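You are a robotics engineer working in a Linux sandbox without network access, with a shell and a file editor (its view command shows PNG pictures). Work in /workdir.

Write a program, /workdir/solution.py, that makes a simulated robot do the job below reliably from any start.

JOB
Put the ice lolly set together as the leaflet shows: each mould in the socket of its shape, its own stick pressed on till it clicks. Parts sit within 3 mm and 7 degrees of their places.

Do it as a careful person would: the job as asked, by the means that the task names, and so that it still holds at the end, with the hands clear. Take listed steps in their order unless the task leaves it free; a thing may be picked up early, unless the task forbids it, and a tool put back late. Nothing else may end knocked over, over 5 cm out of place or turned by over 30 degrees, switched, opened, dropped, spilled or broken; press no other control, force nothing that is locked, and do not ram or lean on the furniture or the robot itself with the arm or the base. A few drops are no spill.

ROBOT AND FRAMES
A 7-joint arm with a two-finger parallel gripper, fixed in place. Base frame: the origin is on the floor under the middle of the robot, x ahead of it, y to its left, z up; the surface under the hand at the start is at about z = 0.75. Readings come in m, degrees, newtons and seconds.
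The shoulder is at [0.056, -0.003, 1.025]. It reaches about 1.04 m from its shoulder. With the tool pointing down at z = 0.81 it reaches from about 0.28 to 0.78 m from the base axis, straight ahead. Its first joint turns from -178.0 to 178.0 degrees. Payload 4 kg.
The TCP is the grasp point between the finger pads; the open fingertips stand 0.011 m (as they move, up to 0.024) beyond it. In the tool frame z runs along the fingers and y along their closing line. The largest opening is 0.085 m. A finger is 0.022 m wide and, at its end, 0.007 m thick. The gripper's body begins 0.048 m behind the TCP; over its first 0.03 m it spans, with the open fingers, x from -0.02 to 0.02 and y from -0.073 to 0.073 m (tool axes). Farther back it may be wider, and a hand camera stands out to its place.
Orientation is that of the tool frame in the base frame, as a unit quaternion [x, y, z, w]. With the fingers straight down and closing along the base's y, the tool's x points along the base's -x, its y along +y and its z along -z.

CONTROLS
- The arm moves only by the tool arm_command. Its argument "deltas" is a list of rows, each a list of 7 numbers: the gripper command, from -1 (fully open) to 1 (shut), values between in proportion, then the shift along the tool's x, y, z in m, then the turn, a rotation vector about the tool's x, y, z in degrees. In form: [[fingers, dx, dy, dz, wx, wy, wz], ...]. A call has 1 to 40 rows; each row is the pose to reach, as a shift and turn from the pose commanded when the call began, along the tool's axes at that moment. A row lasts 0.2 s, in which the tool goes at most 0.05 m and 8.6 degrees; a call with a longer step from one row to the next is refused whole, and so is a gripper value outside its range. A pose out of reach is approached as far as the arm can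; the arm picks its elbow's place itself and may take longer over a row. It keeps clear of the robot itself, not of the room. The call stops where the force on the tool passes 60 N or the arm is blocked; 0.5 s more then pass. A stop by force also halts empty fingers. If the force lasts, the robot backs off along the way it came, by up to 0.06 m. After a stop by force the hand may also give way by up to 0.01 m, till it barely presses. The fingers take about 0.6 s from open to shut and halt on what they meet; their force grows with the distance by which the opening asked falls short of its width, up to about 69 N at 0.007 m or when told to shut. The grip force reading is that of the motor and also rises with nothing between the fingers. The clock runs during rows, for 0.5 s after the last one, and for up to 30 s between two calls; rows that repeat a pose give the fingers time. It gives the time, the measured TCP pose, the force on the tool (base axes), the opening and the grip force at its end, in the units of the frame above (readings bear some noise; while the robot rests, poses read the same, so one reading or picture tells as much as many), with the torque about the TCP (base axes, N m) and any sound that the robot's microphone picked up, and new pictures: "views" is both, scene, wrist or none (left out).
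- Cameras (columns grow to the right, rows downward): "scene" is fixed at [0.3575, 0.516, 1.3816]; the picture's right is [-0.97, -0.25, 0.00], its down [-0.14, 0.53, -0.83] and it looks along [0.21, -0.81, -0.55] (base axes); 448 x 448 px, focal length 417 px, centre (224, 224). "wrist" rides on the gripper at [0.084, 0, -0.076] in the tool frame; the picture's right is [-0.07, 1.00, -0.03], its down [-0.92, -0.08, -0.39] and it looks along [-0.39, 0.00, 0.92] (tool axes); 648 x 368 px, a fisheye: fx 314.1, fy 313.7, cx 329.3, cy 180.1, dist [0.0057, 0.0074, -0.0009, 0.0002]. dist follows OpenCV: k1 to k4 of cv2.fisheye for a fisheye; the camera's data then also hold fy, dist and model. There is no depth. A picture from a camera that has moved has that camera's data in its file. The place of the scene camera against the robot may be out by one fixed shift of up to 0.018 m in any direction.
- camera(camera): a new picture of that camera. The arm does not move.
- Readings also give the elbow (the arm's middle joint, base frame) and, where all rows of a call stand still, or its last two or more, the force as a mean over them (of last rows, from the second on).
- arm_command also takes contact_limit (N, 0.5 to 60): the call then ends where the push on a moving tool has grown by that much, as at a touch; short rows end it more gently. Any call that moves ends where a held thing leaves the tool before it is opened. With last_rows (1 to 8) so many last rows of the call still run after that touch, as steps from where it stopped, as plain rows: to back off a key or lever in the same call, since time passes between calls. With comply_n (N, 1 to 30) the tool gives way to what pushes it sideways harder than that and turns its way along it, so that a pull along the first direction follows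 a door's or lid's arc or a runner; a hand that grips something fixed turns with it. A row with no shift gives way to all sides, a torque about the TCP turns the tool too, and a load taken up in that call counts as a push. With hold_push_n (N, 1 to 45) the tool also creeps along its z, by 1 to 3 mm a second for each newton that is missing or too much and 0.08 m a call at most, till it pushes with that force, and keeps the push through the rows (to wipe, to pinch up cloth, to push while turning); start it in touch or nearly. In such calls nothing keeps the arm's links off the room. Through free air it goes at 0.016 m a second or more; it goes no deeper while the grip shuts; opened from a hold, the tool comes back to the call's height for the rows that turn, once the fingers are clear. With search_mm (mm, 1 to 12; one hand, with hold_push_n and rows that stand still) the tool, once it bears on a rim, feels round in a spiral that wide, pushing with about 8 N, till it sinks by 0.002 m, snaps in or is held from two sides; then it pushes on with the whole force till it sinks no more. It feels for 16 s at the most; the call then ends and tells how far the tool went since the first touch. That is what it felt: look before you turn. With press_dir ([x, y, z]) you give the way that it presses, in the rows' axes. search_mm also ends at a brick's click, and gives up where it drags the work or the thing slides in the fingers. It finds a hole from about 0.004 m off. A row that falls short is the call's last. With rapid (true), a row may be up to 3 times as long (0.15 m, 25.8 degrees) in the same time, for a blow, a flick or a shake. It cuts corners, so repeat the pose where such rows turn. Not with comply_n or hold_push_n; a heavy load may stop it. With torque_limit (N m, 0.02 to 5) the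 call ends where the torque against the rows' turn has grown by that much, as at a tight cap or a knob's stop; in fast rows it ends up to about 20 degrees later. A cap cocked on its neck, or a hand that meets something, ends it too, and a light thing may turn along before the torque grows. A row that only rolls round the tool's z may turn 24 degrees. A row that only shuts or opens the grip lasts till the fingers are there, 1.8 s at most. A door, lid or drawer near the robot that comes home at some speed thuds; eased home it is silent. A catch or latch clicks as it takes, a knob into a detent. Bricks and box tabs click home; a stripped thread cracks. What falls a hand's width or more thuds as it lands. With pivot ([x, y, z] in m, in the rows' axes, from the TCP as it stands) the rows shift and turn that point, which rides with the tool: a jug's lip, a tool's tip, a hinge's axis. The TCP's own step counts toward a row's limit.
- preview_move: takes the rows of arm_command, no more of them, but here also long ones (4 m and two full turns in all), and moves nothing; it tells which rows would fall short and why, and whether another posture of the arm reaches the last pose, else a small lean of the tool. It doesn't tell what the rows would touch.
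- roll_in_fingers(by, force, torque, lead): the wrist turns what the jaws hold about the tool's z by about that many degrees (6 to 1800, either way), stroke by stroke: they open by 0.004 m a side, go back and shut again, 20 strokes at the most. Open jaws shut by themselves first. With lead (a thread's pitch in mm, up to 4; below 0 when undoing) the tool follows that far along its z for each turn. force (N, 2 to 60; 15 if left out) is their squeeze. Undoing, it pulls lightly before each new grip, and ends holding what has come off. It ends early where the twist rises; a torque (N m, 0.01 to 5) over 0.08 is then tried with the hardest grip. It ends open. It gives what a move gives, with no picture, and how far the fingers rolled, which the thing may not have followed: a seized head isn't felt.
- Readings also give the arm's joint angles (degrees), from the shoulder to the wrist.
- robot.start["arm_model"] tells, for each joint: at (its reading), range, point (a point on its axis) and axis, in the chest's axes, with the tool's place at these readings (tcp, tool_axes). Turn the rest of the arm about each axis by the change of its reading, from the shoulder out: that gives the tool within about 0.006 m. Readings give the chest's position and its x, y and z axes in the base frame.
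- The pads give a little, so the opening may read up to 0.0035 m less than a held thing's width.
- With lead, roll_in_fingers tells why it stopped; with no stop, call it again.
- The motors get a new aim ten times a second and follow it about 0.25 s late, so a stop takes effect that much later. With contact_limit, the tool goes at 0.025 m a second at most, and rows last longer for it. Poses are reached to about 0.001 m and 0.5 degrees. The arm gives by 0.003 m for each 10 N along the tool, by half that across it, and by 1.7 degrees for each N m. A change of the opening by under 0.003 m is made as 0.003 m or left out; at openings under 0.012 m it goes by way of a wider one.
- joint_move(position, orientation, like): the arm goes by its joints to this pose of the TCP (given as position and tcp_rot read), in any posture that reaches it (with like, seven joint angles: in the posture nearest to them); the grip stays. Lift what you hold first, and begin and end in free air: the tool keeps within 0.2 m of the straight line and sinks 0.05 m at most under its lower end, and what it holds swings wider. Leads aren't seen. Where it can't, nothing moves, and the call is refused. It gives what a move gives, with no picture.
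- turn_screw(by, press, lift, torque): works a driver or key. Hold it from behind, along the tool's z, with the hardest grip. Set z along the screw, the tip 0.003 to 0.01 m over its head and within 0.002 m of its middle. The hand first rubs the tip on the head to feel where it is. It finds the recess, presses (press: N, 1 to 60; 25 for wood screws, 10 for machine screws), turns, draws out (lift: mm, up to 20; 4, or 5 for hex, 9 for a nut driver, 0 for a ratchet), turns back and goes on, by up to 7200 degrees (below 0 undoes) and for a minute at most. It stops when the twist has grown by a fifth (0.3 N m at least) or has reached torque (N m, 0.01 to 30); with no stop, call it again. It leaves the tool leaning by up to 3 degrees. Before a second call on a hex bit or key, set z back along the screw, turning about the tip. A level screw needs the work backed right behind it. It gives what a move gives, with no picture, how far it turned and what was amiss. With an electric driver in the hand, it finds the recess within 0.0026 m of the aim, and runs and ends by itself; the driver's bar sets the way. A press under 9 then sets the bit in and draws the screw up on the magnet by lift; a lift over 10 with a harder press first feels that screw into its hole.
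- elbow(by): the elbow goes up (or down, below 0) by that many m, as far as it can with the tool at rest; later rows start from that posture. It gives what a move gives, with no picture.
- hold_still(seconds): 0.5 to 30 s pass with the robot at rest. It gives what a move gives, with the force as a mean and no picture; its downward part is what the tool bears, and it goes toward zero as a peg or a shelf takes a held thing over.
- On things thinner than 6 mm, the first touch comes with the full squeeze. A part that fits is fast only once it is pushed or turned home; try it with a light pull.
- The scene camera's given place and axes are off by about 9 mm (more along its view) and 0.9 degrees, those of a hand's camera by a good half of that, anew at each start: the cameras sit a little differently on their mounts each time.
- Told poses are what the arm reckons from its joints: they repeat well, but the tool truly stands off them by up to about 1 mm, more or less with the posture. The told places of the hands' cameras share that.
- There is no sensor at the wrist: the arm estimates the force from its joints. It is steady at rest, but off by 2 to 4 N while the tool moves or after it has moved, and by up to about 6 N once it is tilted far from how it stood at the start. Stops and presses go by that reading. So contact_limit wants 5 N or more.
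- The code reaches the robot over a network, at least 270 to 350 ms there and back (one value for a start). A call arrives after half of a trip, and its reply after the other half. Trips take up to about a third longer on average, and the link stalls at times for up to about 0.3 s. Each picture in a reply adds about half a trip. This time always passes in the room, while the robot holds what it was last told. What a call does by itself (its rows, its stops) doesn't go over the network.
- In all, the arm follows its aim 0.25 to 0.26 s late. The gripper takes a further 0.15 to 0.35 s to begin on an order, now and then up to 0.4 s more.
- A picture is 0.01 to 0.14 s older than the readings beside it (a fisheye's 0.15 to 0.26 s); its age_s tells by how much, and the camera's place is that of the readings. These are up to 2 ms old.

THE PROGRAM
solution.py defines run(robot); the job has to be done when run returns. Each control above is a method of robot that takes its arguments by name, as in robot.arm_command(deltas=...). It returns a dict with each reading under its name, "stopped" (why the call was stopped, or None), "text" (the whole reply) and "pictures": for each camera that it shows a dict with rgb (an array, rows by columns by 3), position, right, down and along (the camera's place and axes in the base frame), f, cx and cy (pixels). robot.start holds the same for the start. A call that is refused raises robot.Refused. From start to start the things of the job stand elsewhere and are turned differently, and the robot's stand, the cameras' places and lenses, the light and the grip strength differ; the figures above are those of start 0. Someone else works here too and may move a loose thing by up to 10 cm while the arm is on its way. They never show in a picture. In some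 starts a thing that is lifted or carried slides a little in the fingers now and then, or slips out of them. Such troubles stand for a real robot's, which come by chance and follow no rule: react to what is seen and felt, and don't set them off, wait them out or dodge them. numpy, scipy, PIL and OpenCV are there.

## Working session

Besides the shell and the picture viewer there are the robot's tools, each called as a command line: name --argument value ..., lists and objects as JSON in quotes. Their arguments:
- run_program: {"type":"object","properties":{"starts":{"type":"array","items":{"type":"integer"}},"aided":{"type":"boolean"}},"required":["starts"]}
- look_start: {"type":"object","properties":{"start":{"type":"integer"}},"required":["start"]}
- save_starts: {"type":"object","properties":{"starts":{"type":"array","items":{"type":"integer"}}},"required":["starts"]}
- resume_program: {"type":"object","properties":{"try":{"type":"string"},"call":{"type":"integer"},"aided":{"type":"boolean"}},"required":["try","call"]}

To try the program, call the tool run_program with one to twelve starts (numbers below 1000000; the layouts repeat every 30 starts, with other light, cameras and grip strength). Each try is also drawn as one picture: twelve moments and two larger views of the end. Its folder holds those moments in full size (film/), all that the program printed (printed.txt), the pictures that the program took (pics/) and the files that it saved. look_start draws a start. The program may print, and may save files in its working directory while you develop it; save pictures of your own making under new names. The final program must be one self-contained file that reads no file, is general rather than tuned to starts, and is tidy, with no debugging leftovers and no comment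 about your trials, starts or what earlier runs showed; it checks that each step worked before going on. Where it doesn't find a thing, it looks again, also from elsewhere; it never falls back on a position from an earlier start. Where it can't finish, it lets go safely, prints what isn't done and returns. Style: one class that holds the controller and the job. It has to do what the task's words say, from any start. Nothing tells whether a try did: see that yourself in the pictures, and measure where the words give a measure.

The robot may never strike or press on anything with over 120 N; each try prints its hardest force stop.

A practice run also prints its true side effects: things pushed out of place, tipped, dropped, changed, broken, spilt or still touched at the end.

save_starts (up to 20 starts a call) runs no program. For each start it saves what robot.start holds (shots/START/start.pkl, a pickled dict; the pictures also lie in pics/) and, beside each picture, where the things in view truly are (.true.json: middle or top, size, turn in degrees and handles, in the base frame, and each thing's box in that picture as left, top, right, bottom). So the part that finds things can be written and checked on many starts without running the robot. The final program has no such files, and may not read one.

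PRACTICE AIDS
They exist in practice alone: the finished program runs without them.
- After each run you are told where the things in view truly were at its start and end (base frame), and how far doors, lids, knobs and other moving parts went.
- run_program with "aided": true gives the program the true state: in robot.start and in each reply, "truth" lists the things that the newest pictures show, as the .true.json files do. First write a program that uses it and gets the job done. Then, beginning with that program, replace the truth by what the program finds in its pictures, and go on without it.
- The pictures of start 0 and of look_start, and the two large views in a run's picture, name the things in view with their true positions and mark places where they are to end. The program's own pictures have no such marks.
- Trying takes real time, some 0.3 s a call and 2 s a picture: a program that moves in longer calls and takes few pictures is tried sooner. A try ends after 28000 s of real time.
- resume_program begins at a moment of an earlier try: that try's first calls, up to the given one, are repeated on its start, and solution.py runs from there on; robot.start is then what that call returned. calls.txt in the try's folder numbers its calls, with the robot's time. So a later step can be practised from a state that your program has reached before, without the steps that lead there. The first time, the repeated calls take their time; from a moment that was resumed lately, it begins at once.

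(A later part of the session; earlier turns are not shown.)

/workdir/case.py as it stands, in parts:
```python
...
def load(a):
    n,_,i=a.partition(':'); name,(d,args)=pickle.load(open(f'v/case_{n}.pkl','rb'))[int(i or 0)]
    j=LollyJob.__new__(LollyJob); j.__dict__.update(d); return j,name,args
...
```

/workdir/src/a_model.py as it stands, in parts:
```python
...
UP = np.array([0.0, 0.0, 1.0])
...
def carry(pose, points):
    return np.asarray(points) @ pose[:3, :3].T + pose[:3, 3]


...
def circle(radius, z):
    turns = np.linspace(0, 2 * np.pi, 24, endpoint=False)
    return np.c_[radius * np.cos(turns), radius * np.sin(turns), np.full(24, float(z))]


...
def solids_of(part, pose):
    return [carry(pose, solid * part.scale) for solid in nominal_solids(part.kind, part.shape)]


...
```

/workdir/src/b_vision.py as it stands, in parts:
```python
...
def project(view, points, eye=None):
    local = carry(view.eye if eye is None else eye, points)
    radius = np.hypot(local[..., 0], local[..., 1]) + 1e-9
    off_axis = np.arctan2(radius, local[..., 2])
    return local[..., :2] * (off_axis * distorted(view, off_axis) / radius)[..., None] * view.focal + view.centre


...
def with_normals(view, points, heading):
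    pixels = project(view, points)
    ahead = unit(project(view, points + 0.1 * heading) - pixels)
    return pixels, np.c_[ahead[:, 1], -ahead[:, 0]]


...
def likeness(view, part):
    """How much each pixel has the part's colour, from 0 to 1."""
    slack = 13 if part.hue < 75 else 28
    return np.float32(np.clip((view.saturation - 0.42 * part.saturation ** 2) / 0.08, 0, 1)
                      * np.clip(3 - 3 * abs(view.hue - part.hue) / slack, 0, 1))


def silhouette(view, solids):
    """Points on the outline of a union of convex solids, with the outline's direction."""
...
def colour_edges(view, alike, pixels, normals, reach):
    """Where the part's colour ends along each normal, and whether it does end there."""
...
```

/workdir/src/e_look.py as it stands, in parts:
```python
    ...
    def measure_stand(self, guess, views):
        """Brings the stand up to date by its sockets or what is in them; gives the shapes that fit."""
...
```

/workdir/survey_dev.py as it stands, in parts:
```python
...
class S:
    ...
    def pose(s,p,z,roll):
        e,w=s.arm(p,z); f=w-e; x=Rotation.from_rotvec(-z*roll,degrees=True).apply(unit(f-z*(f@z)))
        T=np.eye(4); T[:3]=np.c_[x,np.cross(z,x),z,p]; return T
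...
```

```bash
cd /workdir; (python3 replay.py 016_start2 131 158 250 312 & python3 replay.py 016_start6 177 188; wait) && cat > case2.py <<'E'
from case import *
def over(j,view,parts,c,R=(150,110),Z=2.6):
    c=project(view,c); M=np.float32([[Z,0,-Z*(c[0]-R[0])],[0,Z,-Z*(c[1]-R[1])]])
    im=cv2.warpAffine(np.uint8(np.clip(view.rgb[...,::-1]*(0.7+0.3*view.free[...,None]),0,255)),M,(int(2*R[0]*Z),int(2*R[1]*Z)))
    for part in parts:
        P,H=silhouette(view,solids_of(part,part.pose)); k=carry(inv(part.pose),P)[:,2]>-part.bare*part.scale; px,nm=with_normals(view,P[k],H[k]); f,good=colour_edges(view,likeness(view,part),px,nm,2)
        for p,q,g in list(zip(px,f,good))[::2]: cv2.circle(im,np.int32(M@[*(q if g else p),1]),1,(255,0,255) if g else (0,0,255),-1)
    return im
if __name__=='__main__':
    ims=[]
    for a in sys.argv[1:]:
        j,name,(guess,views)=load(a+':-1' if 0 else a); b=j.stand.pose.copy(); r=j.measure_stand(guess,views); print(a,r,(j.stand.pose-b)[:2,3],[(k[1][0],round(p.hue),round(p.saturation,2)) for k,p in j.parts.items() if k in j.done])
        ims.append(over(j,views[0],[j.parts[k] for k in j.done],j.stand.pose[:3,3]+UP*45))
    if len(ims)%2: ims.append(ims[0]*0)
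    cv2.imwrite('v/c.png',np.vstack([np.hstack(ims[i:i+2]) for i in range(0,len(ims),2)]))
E
python3 case2.py 016_start2_131:1 016_start2_158:1 016_start2_250:1 016_start2_312:1 016_start6_177:0 016_start6_188:1
```

```text
177 ['measure_stand', 'choose_grip']
188 ['measure', 'measure_stand']
131 ['measure', 'measure_stand']
158 ['measure', 'measure_stand']
250 ['measure', 'measure_stand']
312 ['measure', 'measure_stand']
016_start2_131:1 {'triangle', 'flat'} [-0.7  -0.17] [('f', 24, np.float64(0.76)), ('h', 215, np.float64(0.63)), ('s', 122, np.float64(0.48))]
016_start2_158:1 {'hexagon', 'triangle', 'square', 'round'} [-0.06  0.17] [('t', 44, np.float64(0.75)), ('f', 24, np.float64(0.76)), ('h', 215, np.float64(0.63)), ('s', 122, np.float64(0.48))]
016_start2_250:1 {'triangle', 'round'} [-0.61 -0.4 ] [('t', 44, np.float64(0.75)), ('f', 24, np.float64(0.76)), ('r', -5, np.float64(0.66)), ('h', 215, np.float64(0.63)), ('s', 122, np.float64(0.48))]
016_start2_312:1 {'hexagon', 'flat', 'triangle', 'round'} [0.14 0.04] [('t', 44, np.float64(0.75)), ('f', 24, np.float64(0.76)), ('r', -5, np.float64(0.66)), ('h', 215, np.float64(0.63)), ('s', 122, np.float64(0.48)), ('h', 218, np.float64(0.49))]
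016_start6_177:0 {'triangle', 'flat', 'square', 'round'} [0.21 0.09] [('r', 3, np.float64(0.66)), ('s', 135, np.float64(0.51)), ('f', 27, np.float64(0.72)), ('t', 49, np.float64(0.73)), ('h', 222, np.float64(0.61))]
016_start6_188:1 {'triangle', 'round'} [ 0.32 -0.79] [('r', 3, np.float64(0.66)), ('s', 135, np.float64(0.51)), ('f', 27, np.float64(0.72)), ('t', 49, np.float64(0.73)), ('h', 222, np.float64(0.61))]
```

View /workdir/v/c.png

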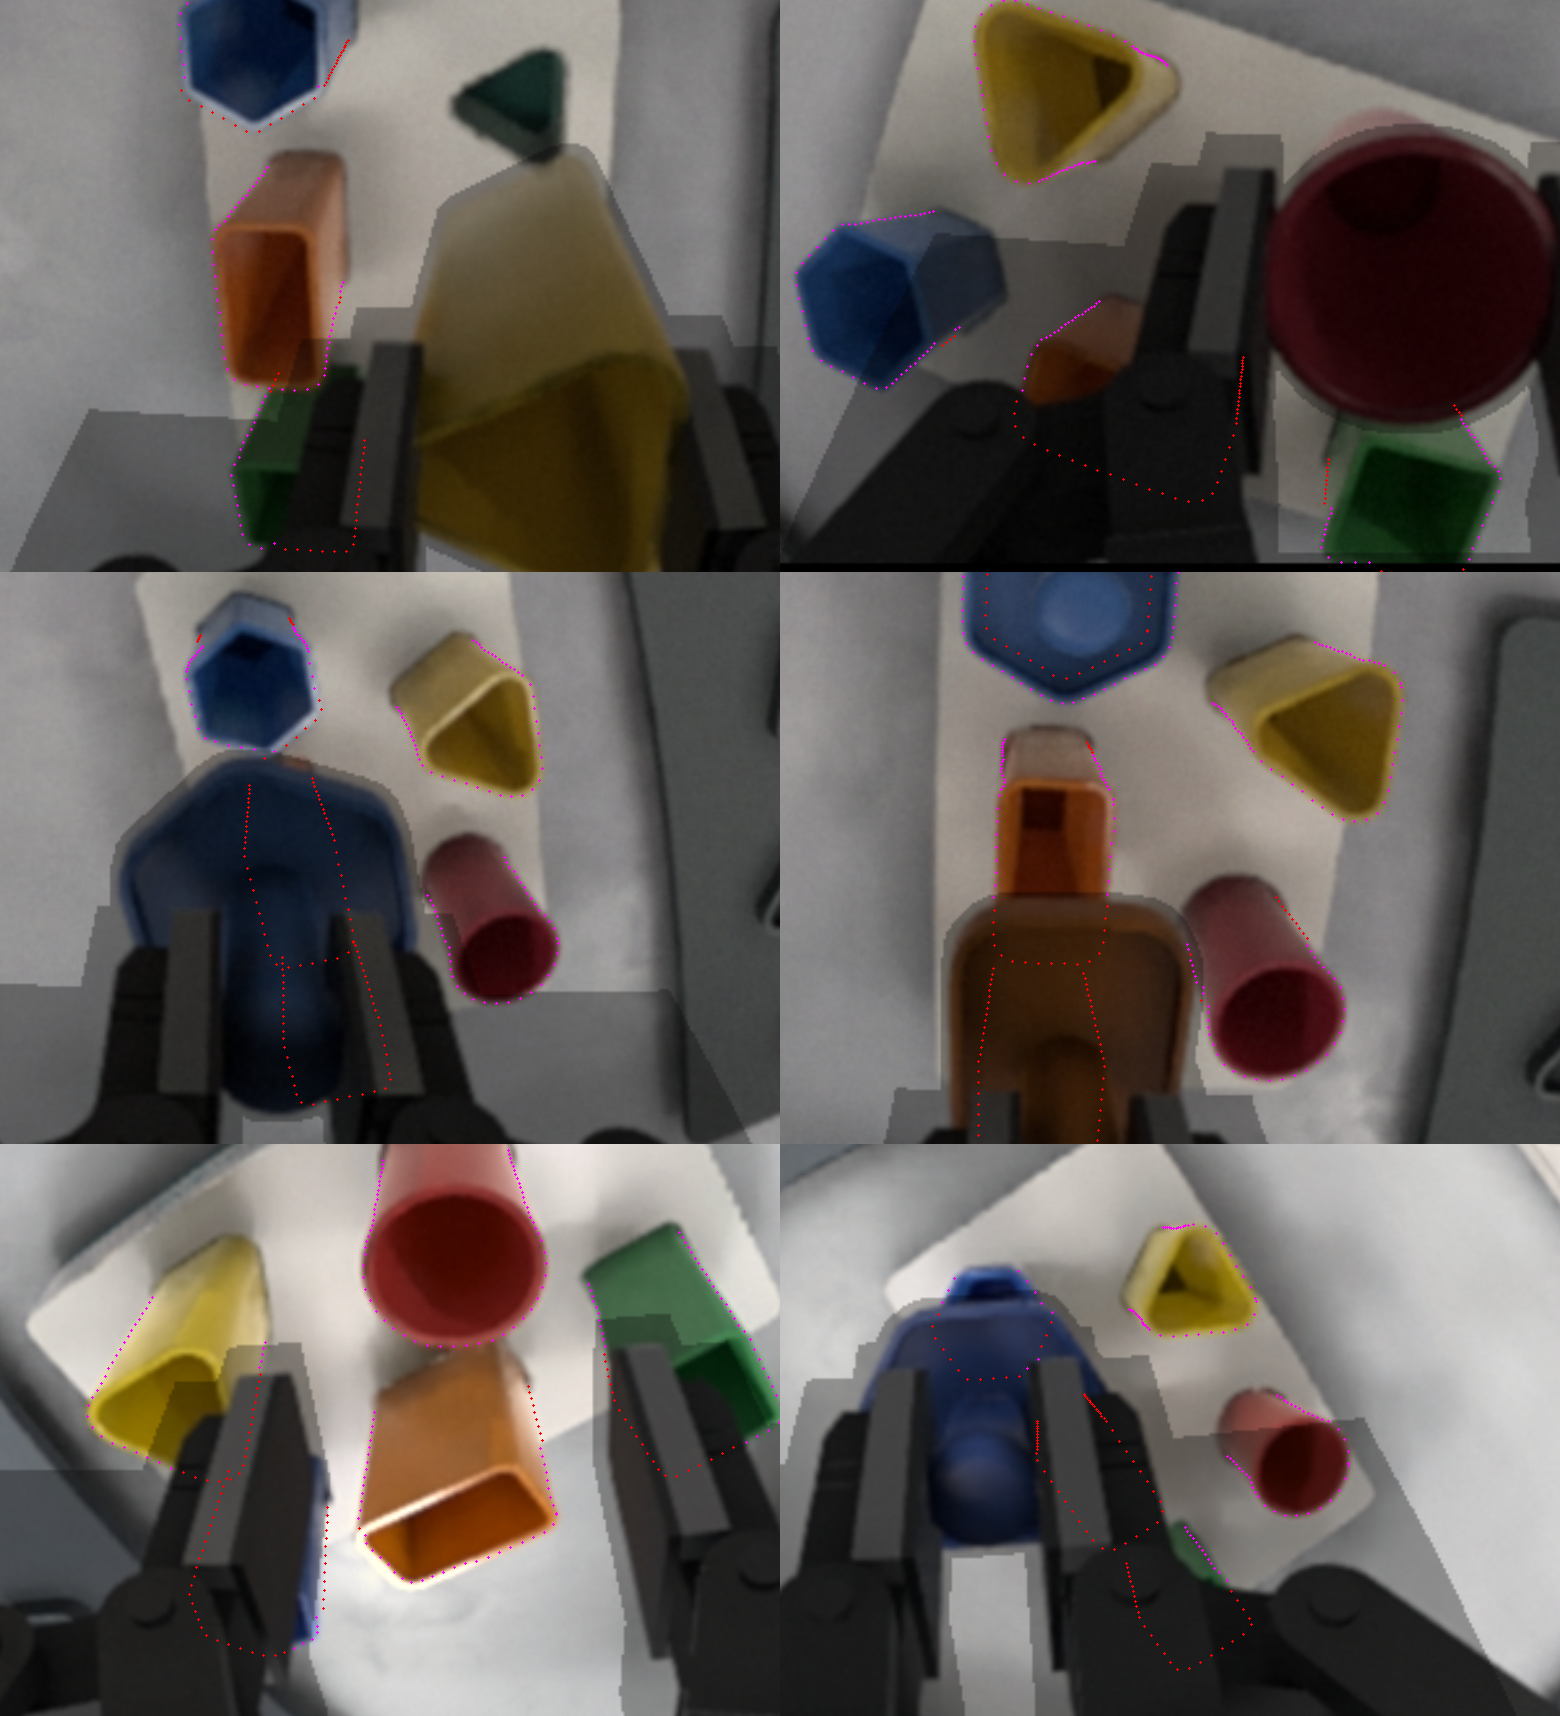

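```bash
cd /workdir && wc -l src/*.py && cat src/a_model.py
```

```text
  170 src/a_model.py
  418 src/b_vision.py
   51 src/c_plan.py
  180 src/d_ctrl.py
  139 src/e_look.py
  191 src/f_job.py
 1149 total
"""Puts the ice lolly set together: five moulds into the stand, then a stick on each.

Lengths are in millimetres and angles in degrees, except at the robot's interface.
A pose is a 4 x 4 matrix. A part's frame lies in the middle of its top, with z up
along its axis; the stand's frame lies in the middle of its top face.
"""
from contextlib import suppress
from functools import lru_cache
from itertools import permutations, product
from types import SimpleNamespace

import cv2
import numpy as np
from numpy.linalg import inv, norm
from scipy.spatial import cKDTree
from scipy.spatial.transform import Rotation

# The set at its nominal size; its real size is measured on the stand.
# half: from the axis to a mould's faces at the rim; corner: the radius between them.
SHAPES = {
    "hexagon": SimpleNamespace(faces=6, folds=6, half=(17, 17), corner=4, socket=(64, 29), hues=(195, 245)),
    "flat": SimpleNamespace(faces=4, folds=2, half=(13, 23), corner=6, socket=(0, 29), hues=(4, 38)),
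    "square": SimpleNamespace(faces=4, folds=4, half=(16, 16), corner=4, socket=(-64, 29), hues=(90, 155)),
    "triangle": SimpleNamespace(faces=3, folds=3, half=(14.5, 14.5), corner=8, socket=(36, -33), hues=(27, 65)),
    "round": SimpleNamespace(faces=8, folds=24, half=(18, 18), corner=17.99, socket=(-36, -30), hues=(-35, 15)),
}
# The leaflet's steps: the row of three moulds, the row of two, then their sticks likewise.
ORDER = list(product(("mould", "stick"), SHAPES))
LENGTH = {"mould": 85, "stick": 96}
MIDDLE = {"mould": 40, "stick": 34}  # depth of the middle of a part's bulk under its top
BARE = {"mould": 70, "stick": 46}  # how much of a part shows above its holder
SEATED_BARE = {"mould": 53, "stick": 42}  # and how much above its seat
ENTRY = {"mould": 31, "stick": 8}  # the last of its way, on which it may catch on a rim
STAND_SIZE = (192, 120, 34)
SOCKET_DEPTH = 29
KNOB_RADIUS = 8
STICK_RISE = 44  # from a mould's rim to the top of its seated stick
BOARD_HEIGHT = 21
TUBE_HEIGHT = 73
TALLEST = 136  # from the table to the top of a seated stick

ATTEMPTS = 6
OPEN = 85
PAD_MIDDLE = 12  # from the TCP to where the pads take hold
GRIP_DEPTH = {"mould": 9, "stick": 12}  # from a part's top to where it is held
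SQUEEZE = {"mould": 7, "stick": 10}  # how far the fingers are told to close beyond its width

UP = np.array([0.0, 0.0, 1.0])
LEVEL = np.array([1.0, 1.0, 0.0])


# ---------------------------------------------------------------- geometry

def frame(shift=(0, 0, 0), turn=(0, 0, 0)):
    pose = np.eye(4)
    pose[:3, :3] = cv2.Rodrigues(np.radians(np.asarray(turn, float)))[0]
    pose[:3, 3] = shift
    return pose


def spin(angle):
    return frame(turn=(0, 0, angle))


def carry(pose, points):
    return np.asarray(points) @ pose[:3, :3].T + pose[:3, 3]


def unit(vector):
    return vector / (norm(vector, axis=-1, keepdims=True) + 1e-12)


def angle_between(a, b):
    return np.degrees(np.arccos(np.clip(unit(a) @ unit(b), -1, 1)))


def turn_of(pose):
    return Rotation.from_matrix(pose[:3, :3]).as_rotvec(degrees=True)


def rigid(pose):
    return frame(pose[:3, 3], turn_of(pose))


def tilt_of(pose):
    return angle_between(pose[:3, 2], UP)


def nudged(pose, step):
    """The pose shifted, and turned about its own origin, along the base's axes."""
    moved = frame(turn=step[3:6]) @ pose
    moved[:3, 3] = pose[:3, 3] + step[:3]
    return moved


def ring(shape, grow, z):
    """A mould's rim outline, grown by so much all round, anticlockwise at height z."""
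    form = SHAPES[shape]
    corners = []
    for face in range(form.faces):
        turns = np.radians(-90 + 360 / form.faces * np.linspace(face, face + 1, 6))
        outward = np.c_[np.cos(turns), np.sin(turns)]
        reach = np.array([form.half[face % 2], form.half[(face + 1) % 2]]) - form.corner
        corners.append(np.linalg.solve(outward[[0, -1]], reach) + max(form.corner + grow, 0.05) * outward)
    flat = np.vstack(corners)
    return np.c_[flat, np.full(len(flat), float(z))]


def circle(radius, z):
    turns = np.linspace(0, 2 * np.pi, 24, endpoint=False)
    return np.c_[radius * np.cos(turns), radius * np.sin(turns), np.full(24, float(z))]


@lru_cache(maxsize=None)
def nominal_solids(kind, shape):
    """A part as a union of convex solids, each given by its corner points."""
    if kind == "mould":
        stacks = [[ring(shape, -4 * t, -LENGTH[kind] * t) for t in np.linspace(0, 1, 4)]]
    else:
        stacks = [
            [ring(shape, 4.1, -35.2), ring(shape, 4.1, -41.2)],
            [ring(shape, -2, -41), ring(shape, -2, -48)],
            [circle(7.6, 0), circle(7.9, -4), circle(6.7, -11.2)],
            [circle(6.7, -11.2), circle(6.3, -40)],
            [circle(2.5, -45), circle(2.5, -91), circle(1.3, -LENGTH[kind])],
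        ]
    return [np.vstack(stack) for stack in stacks]


def solids_of(part, pose):
    return [carry(pose, solid * part.scale) for solid in nominal_solids(part.kind, part.shape)]


def middle_of(part):
    return carry(part.pose, -UP * MIDDLE[part.kind] * part.scale)


def socket_mouth(shape):
    return ring(shape, -2, 0) + [*SHAPES[shape].socket, 0]


def seat_of(part, stand):
    """Where the part belongs: a mould in its socket, a stick on top of that."""
    height = LENGTH["mould"] - SOCKET_DEPTH + STICK_RISE * (part.kind == "stick")
    return stand.pose @ frame(np.array([*SHAPES[part.shape].socket, height]) * stand.scale)


def finger_reach(opening):
    """How far the fingertips stand beyond the TCP: they swing forward as they close."""
    return 24 - 13 * (max(opening - 12, 0) / 73) ** 2


def hand_boxes(opening):
    """The hand as boxes (low corner, high corner) in the tool frame, the fingers' six first."""
    gap, tip = opening / 2, finger_reach(opening)
    finger = np.array([
        [[-11, gap, tip - 38], [11, gap + 7, tip]],
        [[-9, gap + 7, tip - 40], [9, gap + 14, tip - 5]],
        [[-20, gap - 1, tip - 90], [20, gap + 31, tip - 36]],
    ])
    body = np.array([
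        [[-20, -45, -90], [20, 45, -48]],
        [[-45, -45, -340], [45, 45, -78]],
        [[-60, -22, -145], [-35, 22, -85]],
        [[35, -22, -125], [108, 22, -68]],
        [[35, -48, -185], [78, 48, -135]],
    ])
    return np.concatenate([finger, np.sort(finger * [1, -1, 1], axis=1), body])
```

```bash
cd /workdir && cat src/e_look.py src/f_job.py
```

```text
    # ------------------------------------------------------------ looking

    def resting(self, but=None):
        return [part for part in self.parts.values() if part is not self.held and part is not but]

    def look(self):
        """A picture at rest. What the hand holds is measured in it, and then masked out."""
        self.follow([self.aim], views="wrist")
        view = make_view(self.state["pictures"]["wrist"], self.tool(), self.state["gripper_width"] * 1000, self.mount)
        if self.held:
            if self.measure(self.held, [view]):
                self.held.in_hand = inv(view.tool) @ self.held.pose
            view.free = uncovered(view, [self.held])
        return view

    def measure(self, part, views):
        """Brings the part's pose up to date; tells whether it was found about where it was."""
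        others = self.resting(part)
        pose, fit = fit_part(part, part.pose, views, [2, 2, 2, 2, 2, 4], (8, 5, 3, 2, 2), others)
        if fit < 0.85:
            far_pose, far_fit = fit_part(part, part.pose, views, [8] * 6, (28, 22, 16, 12, 8, 5, 3, 2, 2), others)
            if far_fit > fit + 0.15:
                pose, fit = far_pose, far_fit
        if fit > 0.6:
            part.pose = pose
        return fit > 0.6

    def measure_stand(self, guess, views):
        """Brings the stand up to date by its sockets or what is in them; gives the shapes that fit."""
        reaches, found = (10, 6, 3, 2, 2), {}
        seated = {key: SimpleNamespace(**vars(self.parts[key]) | {"pose": seat_of(self.parts[key], guess)})
                  for key in self.done}
        for shape, form in SHAPES.items():
            top = seated.get(("stick", shape)) or seated.get(("mould", shape))
            others = [part for part in seated.values() if part.shape != shape]
            if top:
                pose, fit = fit_part(top, top.pose, views, [6, 6, 0.01, 0.01, 0.01, 2], reaches, others)
            else:
                stand, _, fit = fit_stand(guess, views, [shape], [6, 6] + [0] * 11, reaches, others)
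                pose = stand.pose @ frame(np.array([*form.socket, 0]) * guess.scale)
            if fit > 0.55:
                found[shape] = complex(*form.socket) * guess.scale, complex(*pose[:2, 3]), fit ** 4
        if len(found) < 2:
            return set()
        model, seen, weight = map(np.array, zip(*found.values()))
        for _ in range(4):
            model_middle, seen_middle = np.average([model, seen], 1, weight)
            turn = np.exp(1j * np.angle((weight * (seen - seen_middle)) @ (model - model_middle).conj()))
            origin = seen_middle - turn * model_middle
            miss = abs(origin + turn * model - seen)
            weight = weight / (1 + (miss / 2) ** 2)
        if (miss < 2.5).sum() < 2:
            return set()
        self.stand.pose = frame((origin.real, origin.imag, guess.pose[2, 3]), UP * np.angle(turn, deg=True))
        for key in self.done:
            self.parts[key].pose = seat_of(self.parts[key], self.stand)
        return {shape for shape, off in zip(found, miss) if off < 2.5}

    def survey(self):
        """Pictures of the whole table, from other places each time."""
        swing, roll = ((0, 0), (9, 25), (-9, -25))[self.surveys % 3]
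        self.surveys += 1
        self.rise()
        views = []
        for radius, lean, azimuths in ((460, 5, np.linspace(-60, 46, 7)), (590, 27, np.linspace(42, -54, 7))):
            for index, azimuth in enumerate(azimuths, self.surveys):
                self.move(self.station(azimuth + swing, radius - 25 * (-1) ** index, lean, roll))
                self.straighten(40)
                views.append(self.look())
        return views[::-1]

    def stand_guesses(self, views, z, filled=()):
        return sorted(filter(None, (spot_stand(view, z, filled) for view in views)), key=lambda guess: guess.miss)

    def calibrate(self, views):
        """Finds the stand and, on its sockets, the set's size and how the camera sits on the hand."""
        for stand in self.stand_guesses(views, self.table + STAND_SIZE[2]):
            far = views_of(views, stand.pose[:3, 3], 80, 6) or views
            stand, mount, fit = fit_stand(stand, far, SHAPES, [20, 20, 20, 0, 0, 5, 0.1, 0, 0, 0, 1, 1, 1], (10, 8, 5, 3))
            if fit > 0.8:
                break
        else:
            raise RuntimeError("the stand is not in sight")
        middle = stand.pose[:3, 3]
        outward = unit((middle - self.shoulder) * LEVEL)
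        near = []
        for roll, lean, aside, height in ((-120, 0.35, 0, 310), (120, 0.35, 0, 310),
                                          (80, 0.2, -0.1, 150), (0, 0.35, 0, 150), (-80, 0.2, 0.1, 150)):
            pointing = outward * lean + np.cross(UP, outward) * aside - UP
            self.move(self.tool_pose(middle - pointing * height, unit(pointing), roll) @ frame((0.45 * height - 50, 0, 0)))
            near.append(self.look())
        for view in far + near:
            set_mount(view, mount)
        stand, change, fit = fit_stand(stand, far + near, SHAPES, [20, 20, 20, 0, 0, 5, 0.1, 6, 6, 12, 1, 1, 1],
                                       (16, 10, 6, 3, 2, 2))
        if fit < 0.9:
            raise RuntimeError("the pictures of the stand don't agree")
        self.stand, self.mount = stand, mount @ change
        self.table = stand.pose[2, 3] - STAND_SIZE[2] * stand.scale
        for view in views:
            set_mount(view, self.mount)

    def find_stand(self, views):
        """Finds the stand again, and notes the sockets that have lost their moulds."""
        filled = [thing.point for thing in coloured_things(views, self.table, [])]
        for guess in [self.stand, *self.stand_guesses(views, self.stand.pose[2, 3], filled)]:
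            guess.scale = self.stand.scale
            near = views_of(views, guess.pose[:3, 3], 80, 4) or views
            if len(self.measure_stand(guess, near)) >= 3:
                break
        else:
            raise RuntimeError("the stand is not in sight")
        for shape in SHAPES:
            if fit_stand(self.stand, near, [shape], [1, 1] + [0] * 11, (3, 2))[2] > 0.8:
                self.done -= {("mould", shape), ("stick", shape)}

    def take_stock(self):
        """Finds anew the stand, the loose parts and what else stands about."""
        views = self.survey()
        if self.stand:
            self.find_stand(views)
        else:
            self.calibrate(views)
        self.parts = {key: part for key, part in self.parts.items() if key in self.done or part is self.held}
        for upright in (True, False):
            for thing in coloured_things(views, self.table, self.resting()):
                wanted = [key for key in ORDER if key not in self.parts]
                part = recognise(thing, wanted, self.stand.scale, views, self.resting(), upright)
                if part:
                    self.parts[part.kind, part.shape] = part
                if part and upright and part.kind == "stick":
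                    self.tubes.append(circle(14, self.table + TUBE_HEIGHT * part.scale) + middle_of(part) * LEVEL)
        cloud = tall_things(views, self.table)
        for part in self.resting():
            cloud = cloud[cKDTree(surface_of(part)).query(cloud)[0] > 25]
        tops = thinned(np.vstack([cloud, *self.tubes]), 8)
        columns = np.vstack([tops - UP * drop for drop in range(0, 300, 15)])
        self.clutter = thinned(columns[columns[:, 2] > self.table], 8)

    # ------------------------------------------------------------ planning

    def crowding(self, tool, opening, obstacles, ground):
        """A cost for how near the hand comes to other things, and to the ground under the part."""
        boxes = hand_boxes(opening)
        room, lowest = gaps(tool, boxes, obstacles), bottoms(tool, boxes)
        fingers = min(room[:6].min(), lowest[:6].min() - ground)
        body = min(room[6:].min(), lowest[6:].min() - self.table - BOARD_HEIGHT)
        return 12 * (over(fingers, 6, 1) + over(body, 25, 5))

    def reaching(self, tool):
        return self.strain(tool) + self.strain(frame(UP * 110) @ tool) / 2

    def choose_turn(self, part, grip, obstacles):
        """The best of the ways round that the part fits its seat, with its cost."""
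        seat = seat_of(part, self.stand)
        turns = [spin(angle) for angle in np.arange(0, 360, 360 / SHAPES[part.shape].folds)]
        costs = [self.reaching(seat @ turn @ grip.pose) for turn in turns]
        best, least = turns[0], np.inf
        for index in np.argsort(costs):
            if costs[index] < least:
                cost = costs[index] + self.crowding(seat @ turns[index] @ grip.pose, grip.width + 9, obstacles, self.table)
                if cost < least:
                    best, least = turns[index], cost
        return best, least

    def choose_grip(self, part):
        """The grip that suits best both where the part is and where it belongs."""
        around, others = thinned(self.obstacles(None), 4), thinned(self.obstacles(part), 4)
        ground = surface_of(part)[:, 2].min()
        options = [grip for grip in grips(part) if (part.pose @ grip.pose)[2, 2] < -0.3]
        costs = [grip.cost + self.reaching(part.pose @ grip.pose) for grip in options]
        best, least = None, 70
        for index in np.argsort(costs):
            grip, cost = options[index], costs[index]
            if cost < least:
                cost += self.crowding(part.pose @ grip.pose, grip.width + 18, around, ground)
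            if cost < least:
                cost += self.choose_turn(part, grip, others)[1]
            if cost < least:
                best, least = grip, cost
        if not best:
            raise RuntimeError("the hand can't get at it")
        return best

    # ------------------------------------------------------------ the job

    def pick(self, part):
        for _ in range(3):
            grip, expected = self.choose_grip(part), part.pose
            self.opening = grip.width + 18
            self.travel(part.pose @ grip.pose @ frame(-UP * 95))
            views = [self.look()]
            if not self.measure(part, views):
                raise RuntimeError("it is no longer where it was")
            change = inv(expected) @ part.pose
            if norm(change[:3, 3]) + norm(turn_of(change)) < 18:
                break
        self.move(part.pose @ grip.pose @ frame(-UP * 42))
        if not self.measure(part, [self.look(), *views]):
            raise RuntimeError("it is no longer where it was")
        self.move(part.pose @ grip.pose @ frame(-UP * 34))
        if not self.shift((part.pose @ grip.pose - self.aim)[:3, 3], 4, contact_limit=8):
            raise RuntimeError("the fingers met something")
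        self.set_fingers(grip.width - SQUEEZE[part.kind])
        part.origin, part.in_hand = part.pose, inv(self.tool()) @ part.pose
        part.width, part.bare = grip.width, np.inf
        self.held, self.snapped = part, False
        self.check_hold()
        self.shift((part.pose[:3, 2] if tilt_of(part.pose) < 45 else UP) * 58, 12)

    def held_over(self, part, turn, height):
        """The tool's pose that has the held part so far above its seat."""
        return frame(UP * height) @ seat_of(part, self.stand) @ turn @ inv(part.in_hand)

    def line_up(self, part):
        """Brings the held part over its seat, with an eye on both; tells whether the seat is there."""
        grip = SimpleNamespace(pose=inv(part.in_hand), width=part.width)
        turn, cost = self.choose_turn(part, grip, self.obstacles(part))
        if cost > 100:
            raise RuntimeError("the hand can't get at its seat")
        self.travel(self.held_over(part, turn, 120))
        views = [self.look()]
        if part.shape not in self.measure_stand(self.stand, views):
            return False
        self.move(self.held_over(part, turn, 80))
        if not self.measure_stand(self.stand, [self.look(), *views]):
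            return False
        self.move(self.held_over(part, turn, 62))
        return True

    def push_home(self, part):
        """Lowers the part by feel, and presses a stick on till it clicks; tells whether it went home."""
        seat, entry = seat_of(part, self.stand)[:3, 3], ENTRY[part.kind] * part.scale
        ahead = unit(self.aim[:3, 0] * LEVEL)  # along the camera's view, where it judges least well

        def lower(goal, step):
            return self.shift(goal - (self.aim @ part.in_hand)[:3, 3], step, contact_limit=7)

        lower(seat + UP * (entry + 5), 5)
        for along, aside in ((0, 0), (-1.5, 0), (1.5, 0), (0, 1.5), (0, -1.5), (-3, 0), (3, 0)):
            spot = seat + ahead * along + np.cross(UP, ahead) * aside
            self.shift(UP * 3)
            self.shift((spot - (self.aim @ part.in_hand)[:3, 3]) * LEVEL)
            lower(spot - UP * 7, 1.5)
            if self.snapped or part.pose[2, 3] - seat[2] < 5:
                break
            self.shift(UP * 2)
        else:
            return False
        for _ in range(14):
            if part.kind == "mould" or self.snapped or self.push() > 48:
                break
            self.shift(-UP * 1.3)
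        return part.kind == "mould" or self.snapped

    def let_go(self):
        """Opens the fingers a little and draws them back, making sure that the part stays behind."""
        part, self.held = self.held, None
        self.shift(UP * np.clip(self.push() / 6, 0.1, 8), 2)
        for opening in (4, 9, 13):
            self.set_fingers(part.width + opening)
            self.shift(-UP * 4, 1.5, contact_limit=7)
            self.set_fingers(part.width + opening + 5)
            back = self.aim[:3, 2] * -20
            self.shift(back, 10)
            view, along = self.look(), self.tool() @ part.in_hand
            stayed, clung = (fit_part(part, pose, [view], [1, 1, 1, 1, 1, 2], (8, 5, 3, 2), [])[1]
                             for pose in (part.pose, along))
            if stayed >= clung:
                break
            self.shift(-back, 2, contact_limit=7)
        self.shift(self.aim[:3, 2] * -45, 15)

    def place(self, part):
        if not self.held:
            self.pick(part)
        for _ in range(4):
            if not self.line_up(part):
                self.take_stock()
            elif self.push_home(part):
                break
            else:
                self.shift(UP * 60, 12)
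        else:
            raise RuntimeError("it does not go in")
        part.bare = SEATED_BARE[part.kind]
        self.let_go()
        self.done.add((part.kind, part.shape))
        if part.shape not in self.measure_stand(self.stand, [self.look()]):
            self.take_stock()
        if (part.kind, part.shape) not in self.done:
            raise RuntimeError("it did not stay in its place")

    def back_off(self):
        """Puts what the hand holds back where it was, and takes the hand out of the way."""
        with suppress(RuntimeError, self.robot.Refused):
            if self.held:
                self.travel(frame(UP * 70) @ self.held.origin @ inv(self.held.in_hand))
                self.shift(-UP * 72, 2, contact_limit=9)
                self.let_go()
        with suppress(RuntimeError, self.robot.Refused):
            if not self.held:
                self.set_fingers(self.state["gripper_width"] * 1000 + 12)
            self.shift(self.aim[:3, 2] * -30, 10)
            self.rise()

    def work(self):
        for key in ORDER:
            for attempt in range(ATTEMPTS):
                try:
                    if attempt or key not in self.parts:
                        self.take_stock()
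                    elif abs(self.state["joint angles"][2]) > 40:
                        self.rise()
                    if key not in self.parts:
                        raise RuntimeError("it is not in sight")
                    self.place(self.parts[key])
                    break
                except (RuntimeError, self.robot.Refused) as trouble:
                    print(f"The {key[1]} {key[0]}: {trouble}.")
                    self.back_off()
            else:
                break
        self.back_off()
        missing = [f"the {shape} {kind}" for kind, shape in ORDER if (kind, shape) not in self.done]
        print("Not in place: " + ", ".join(missing) + "." if missing else "The set is put together.")


def run(robot):
    LollyJob(robot).work()
```

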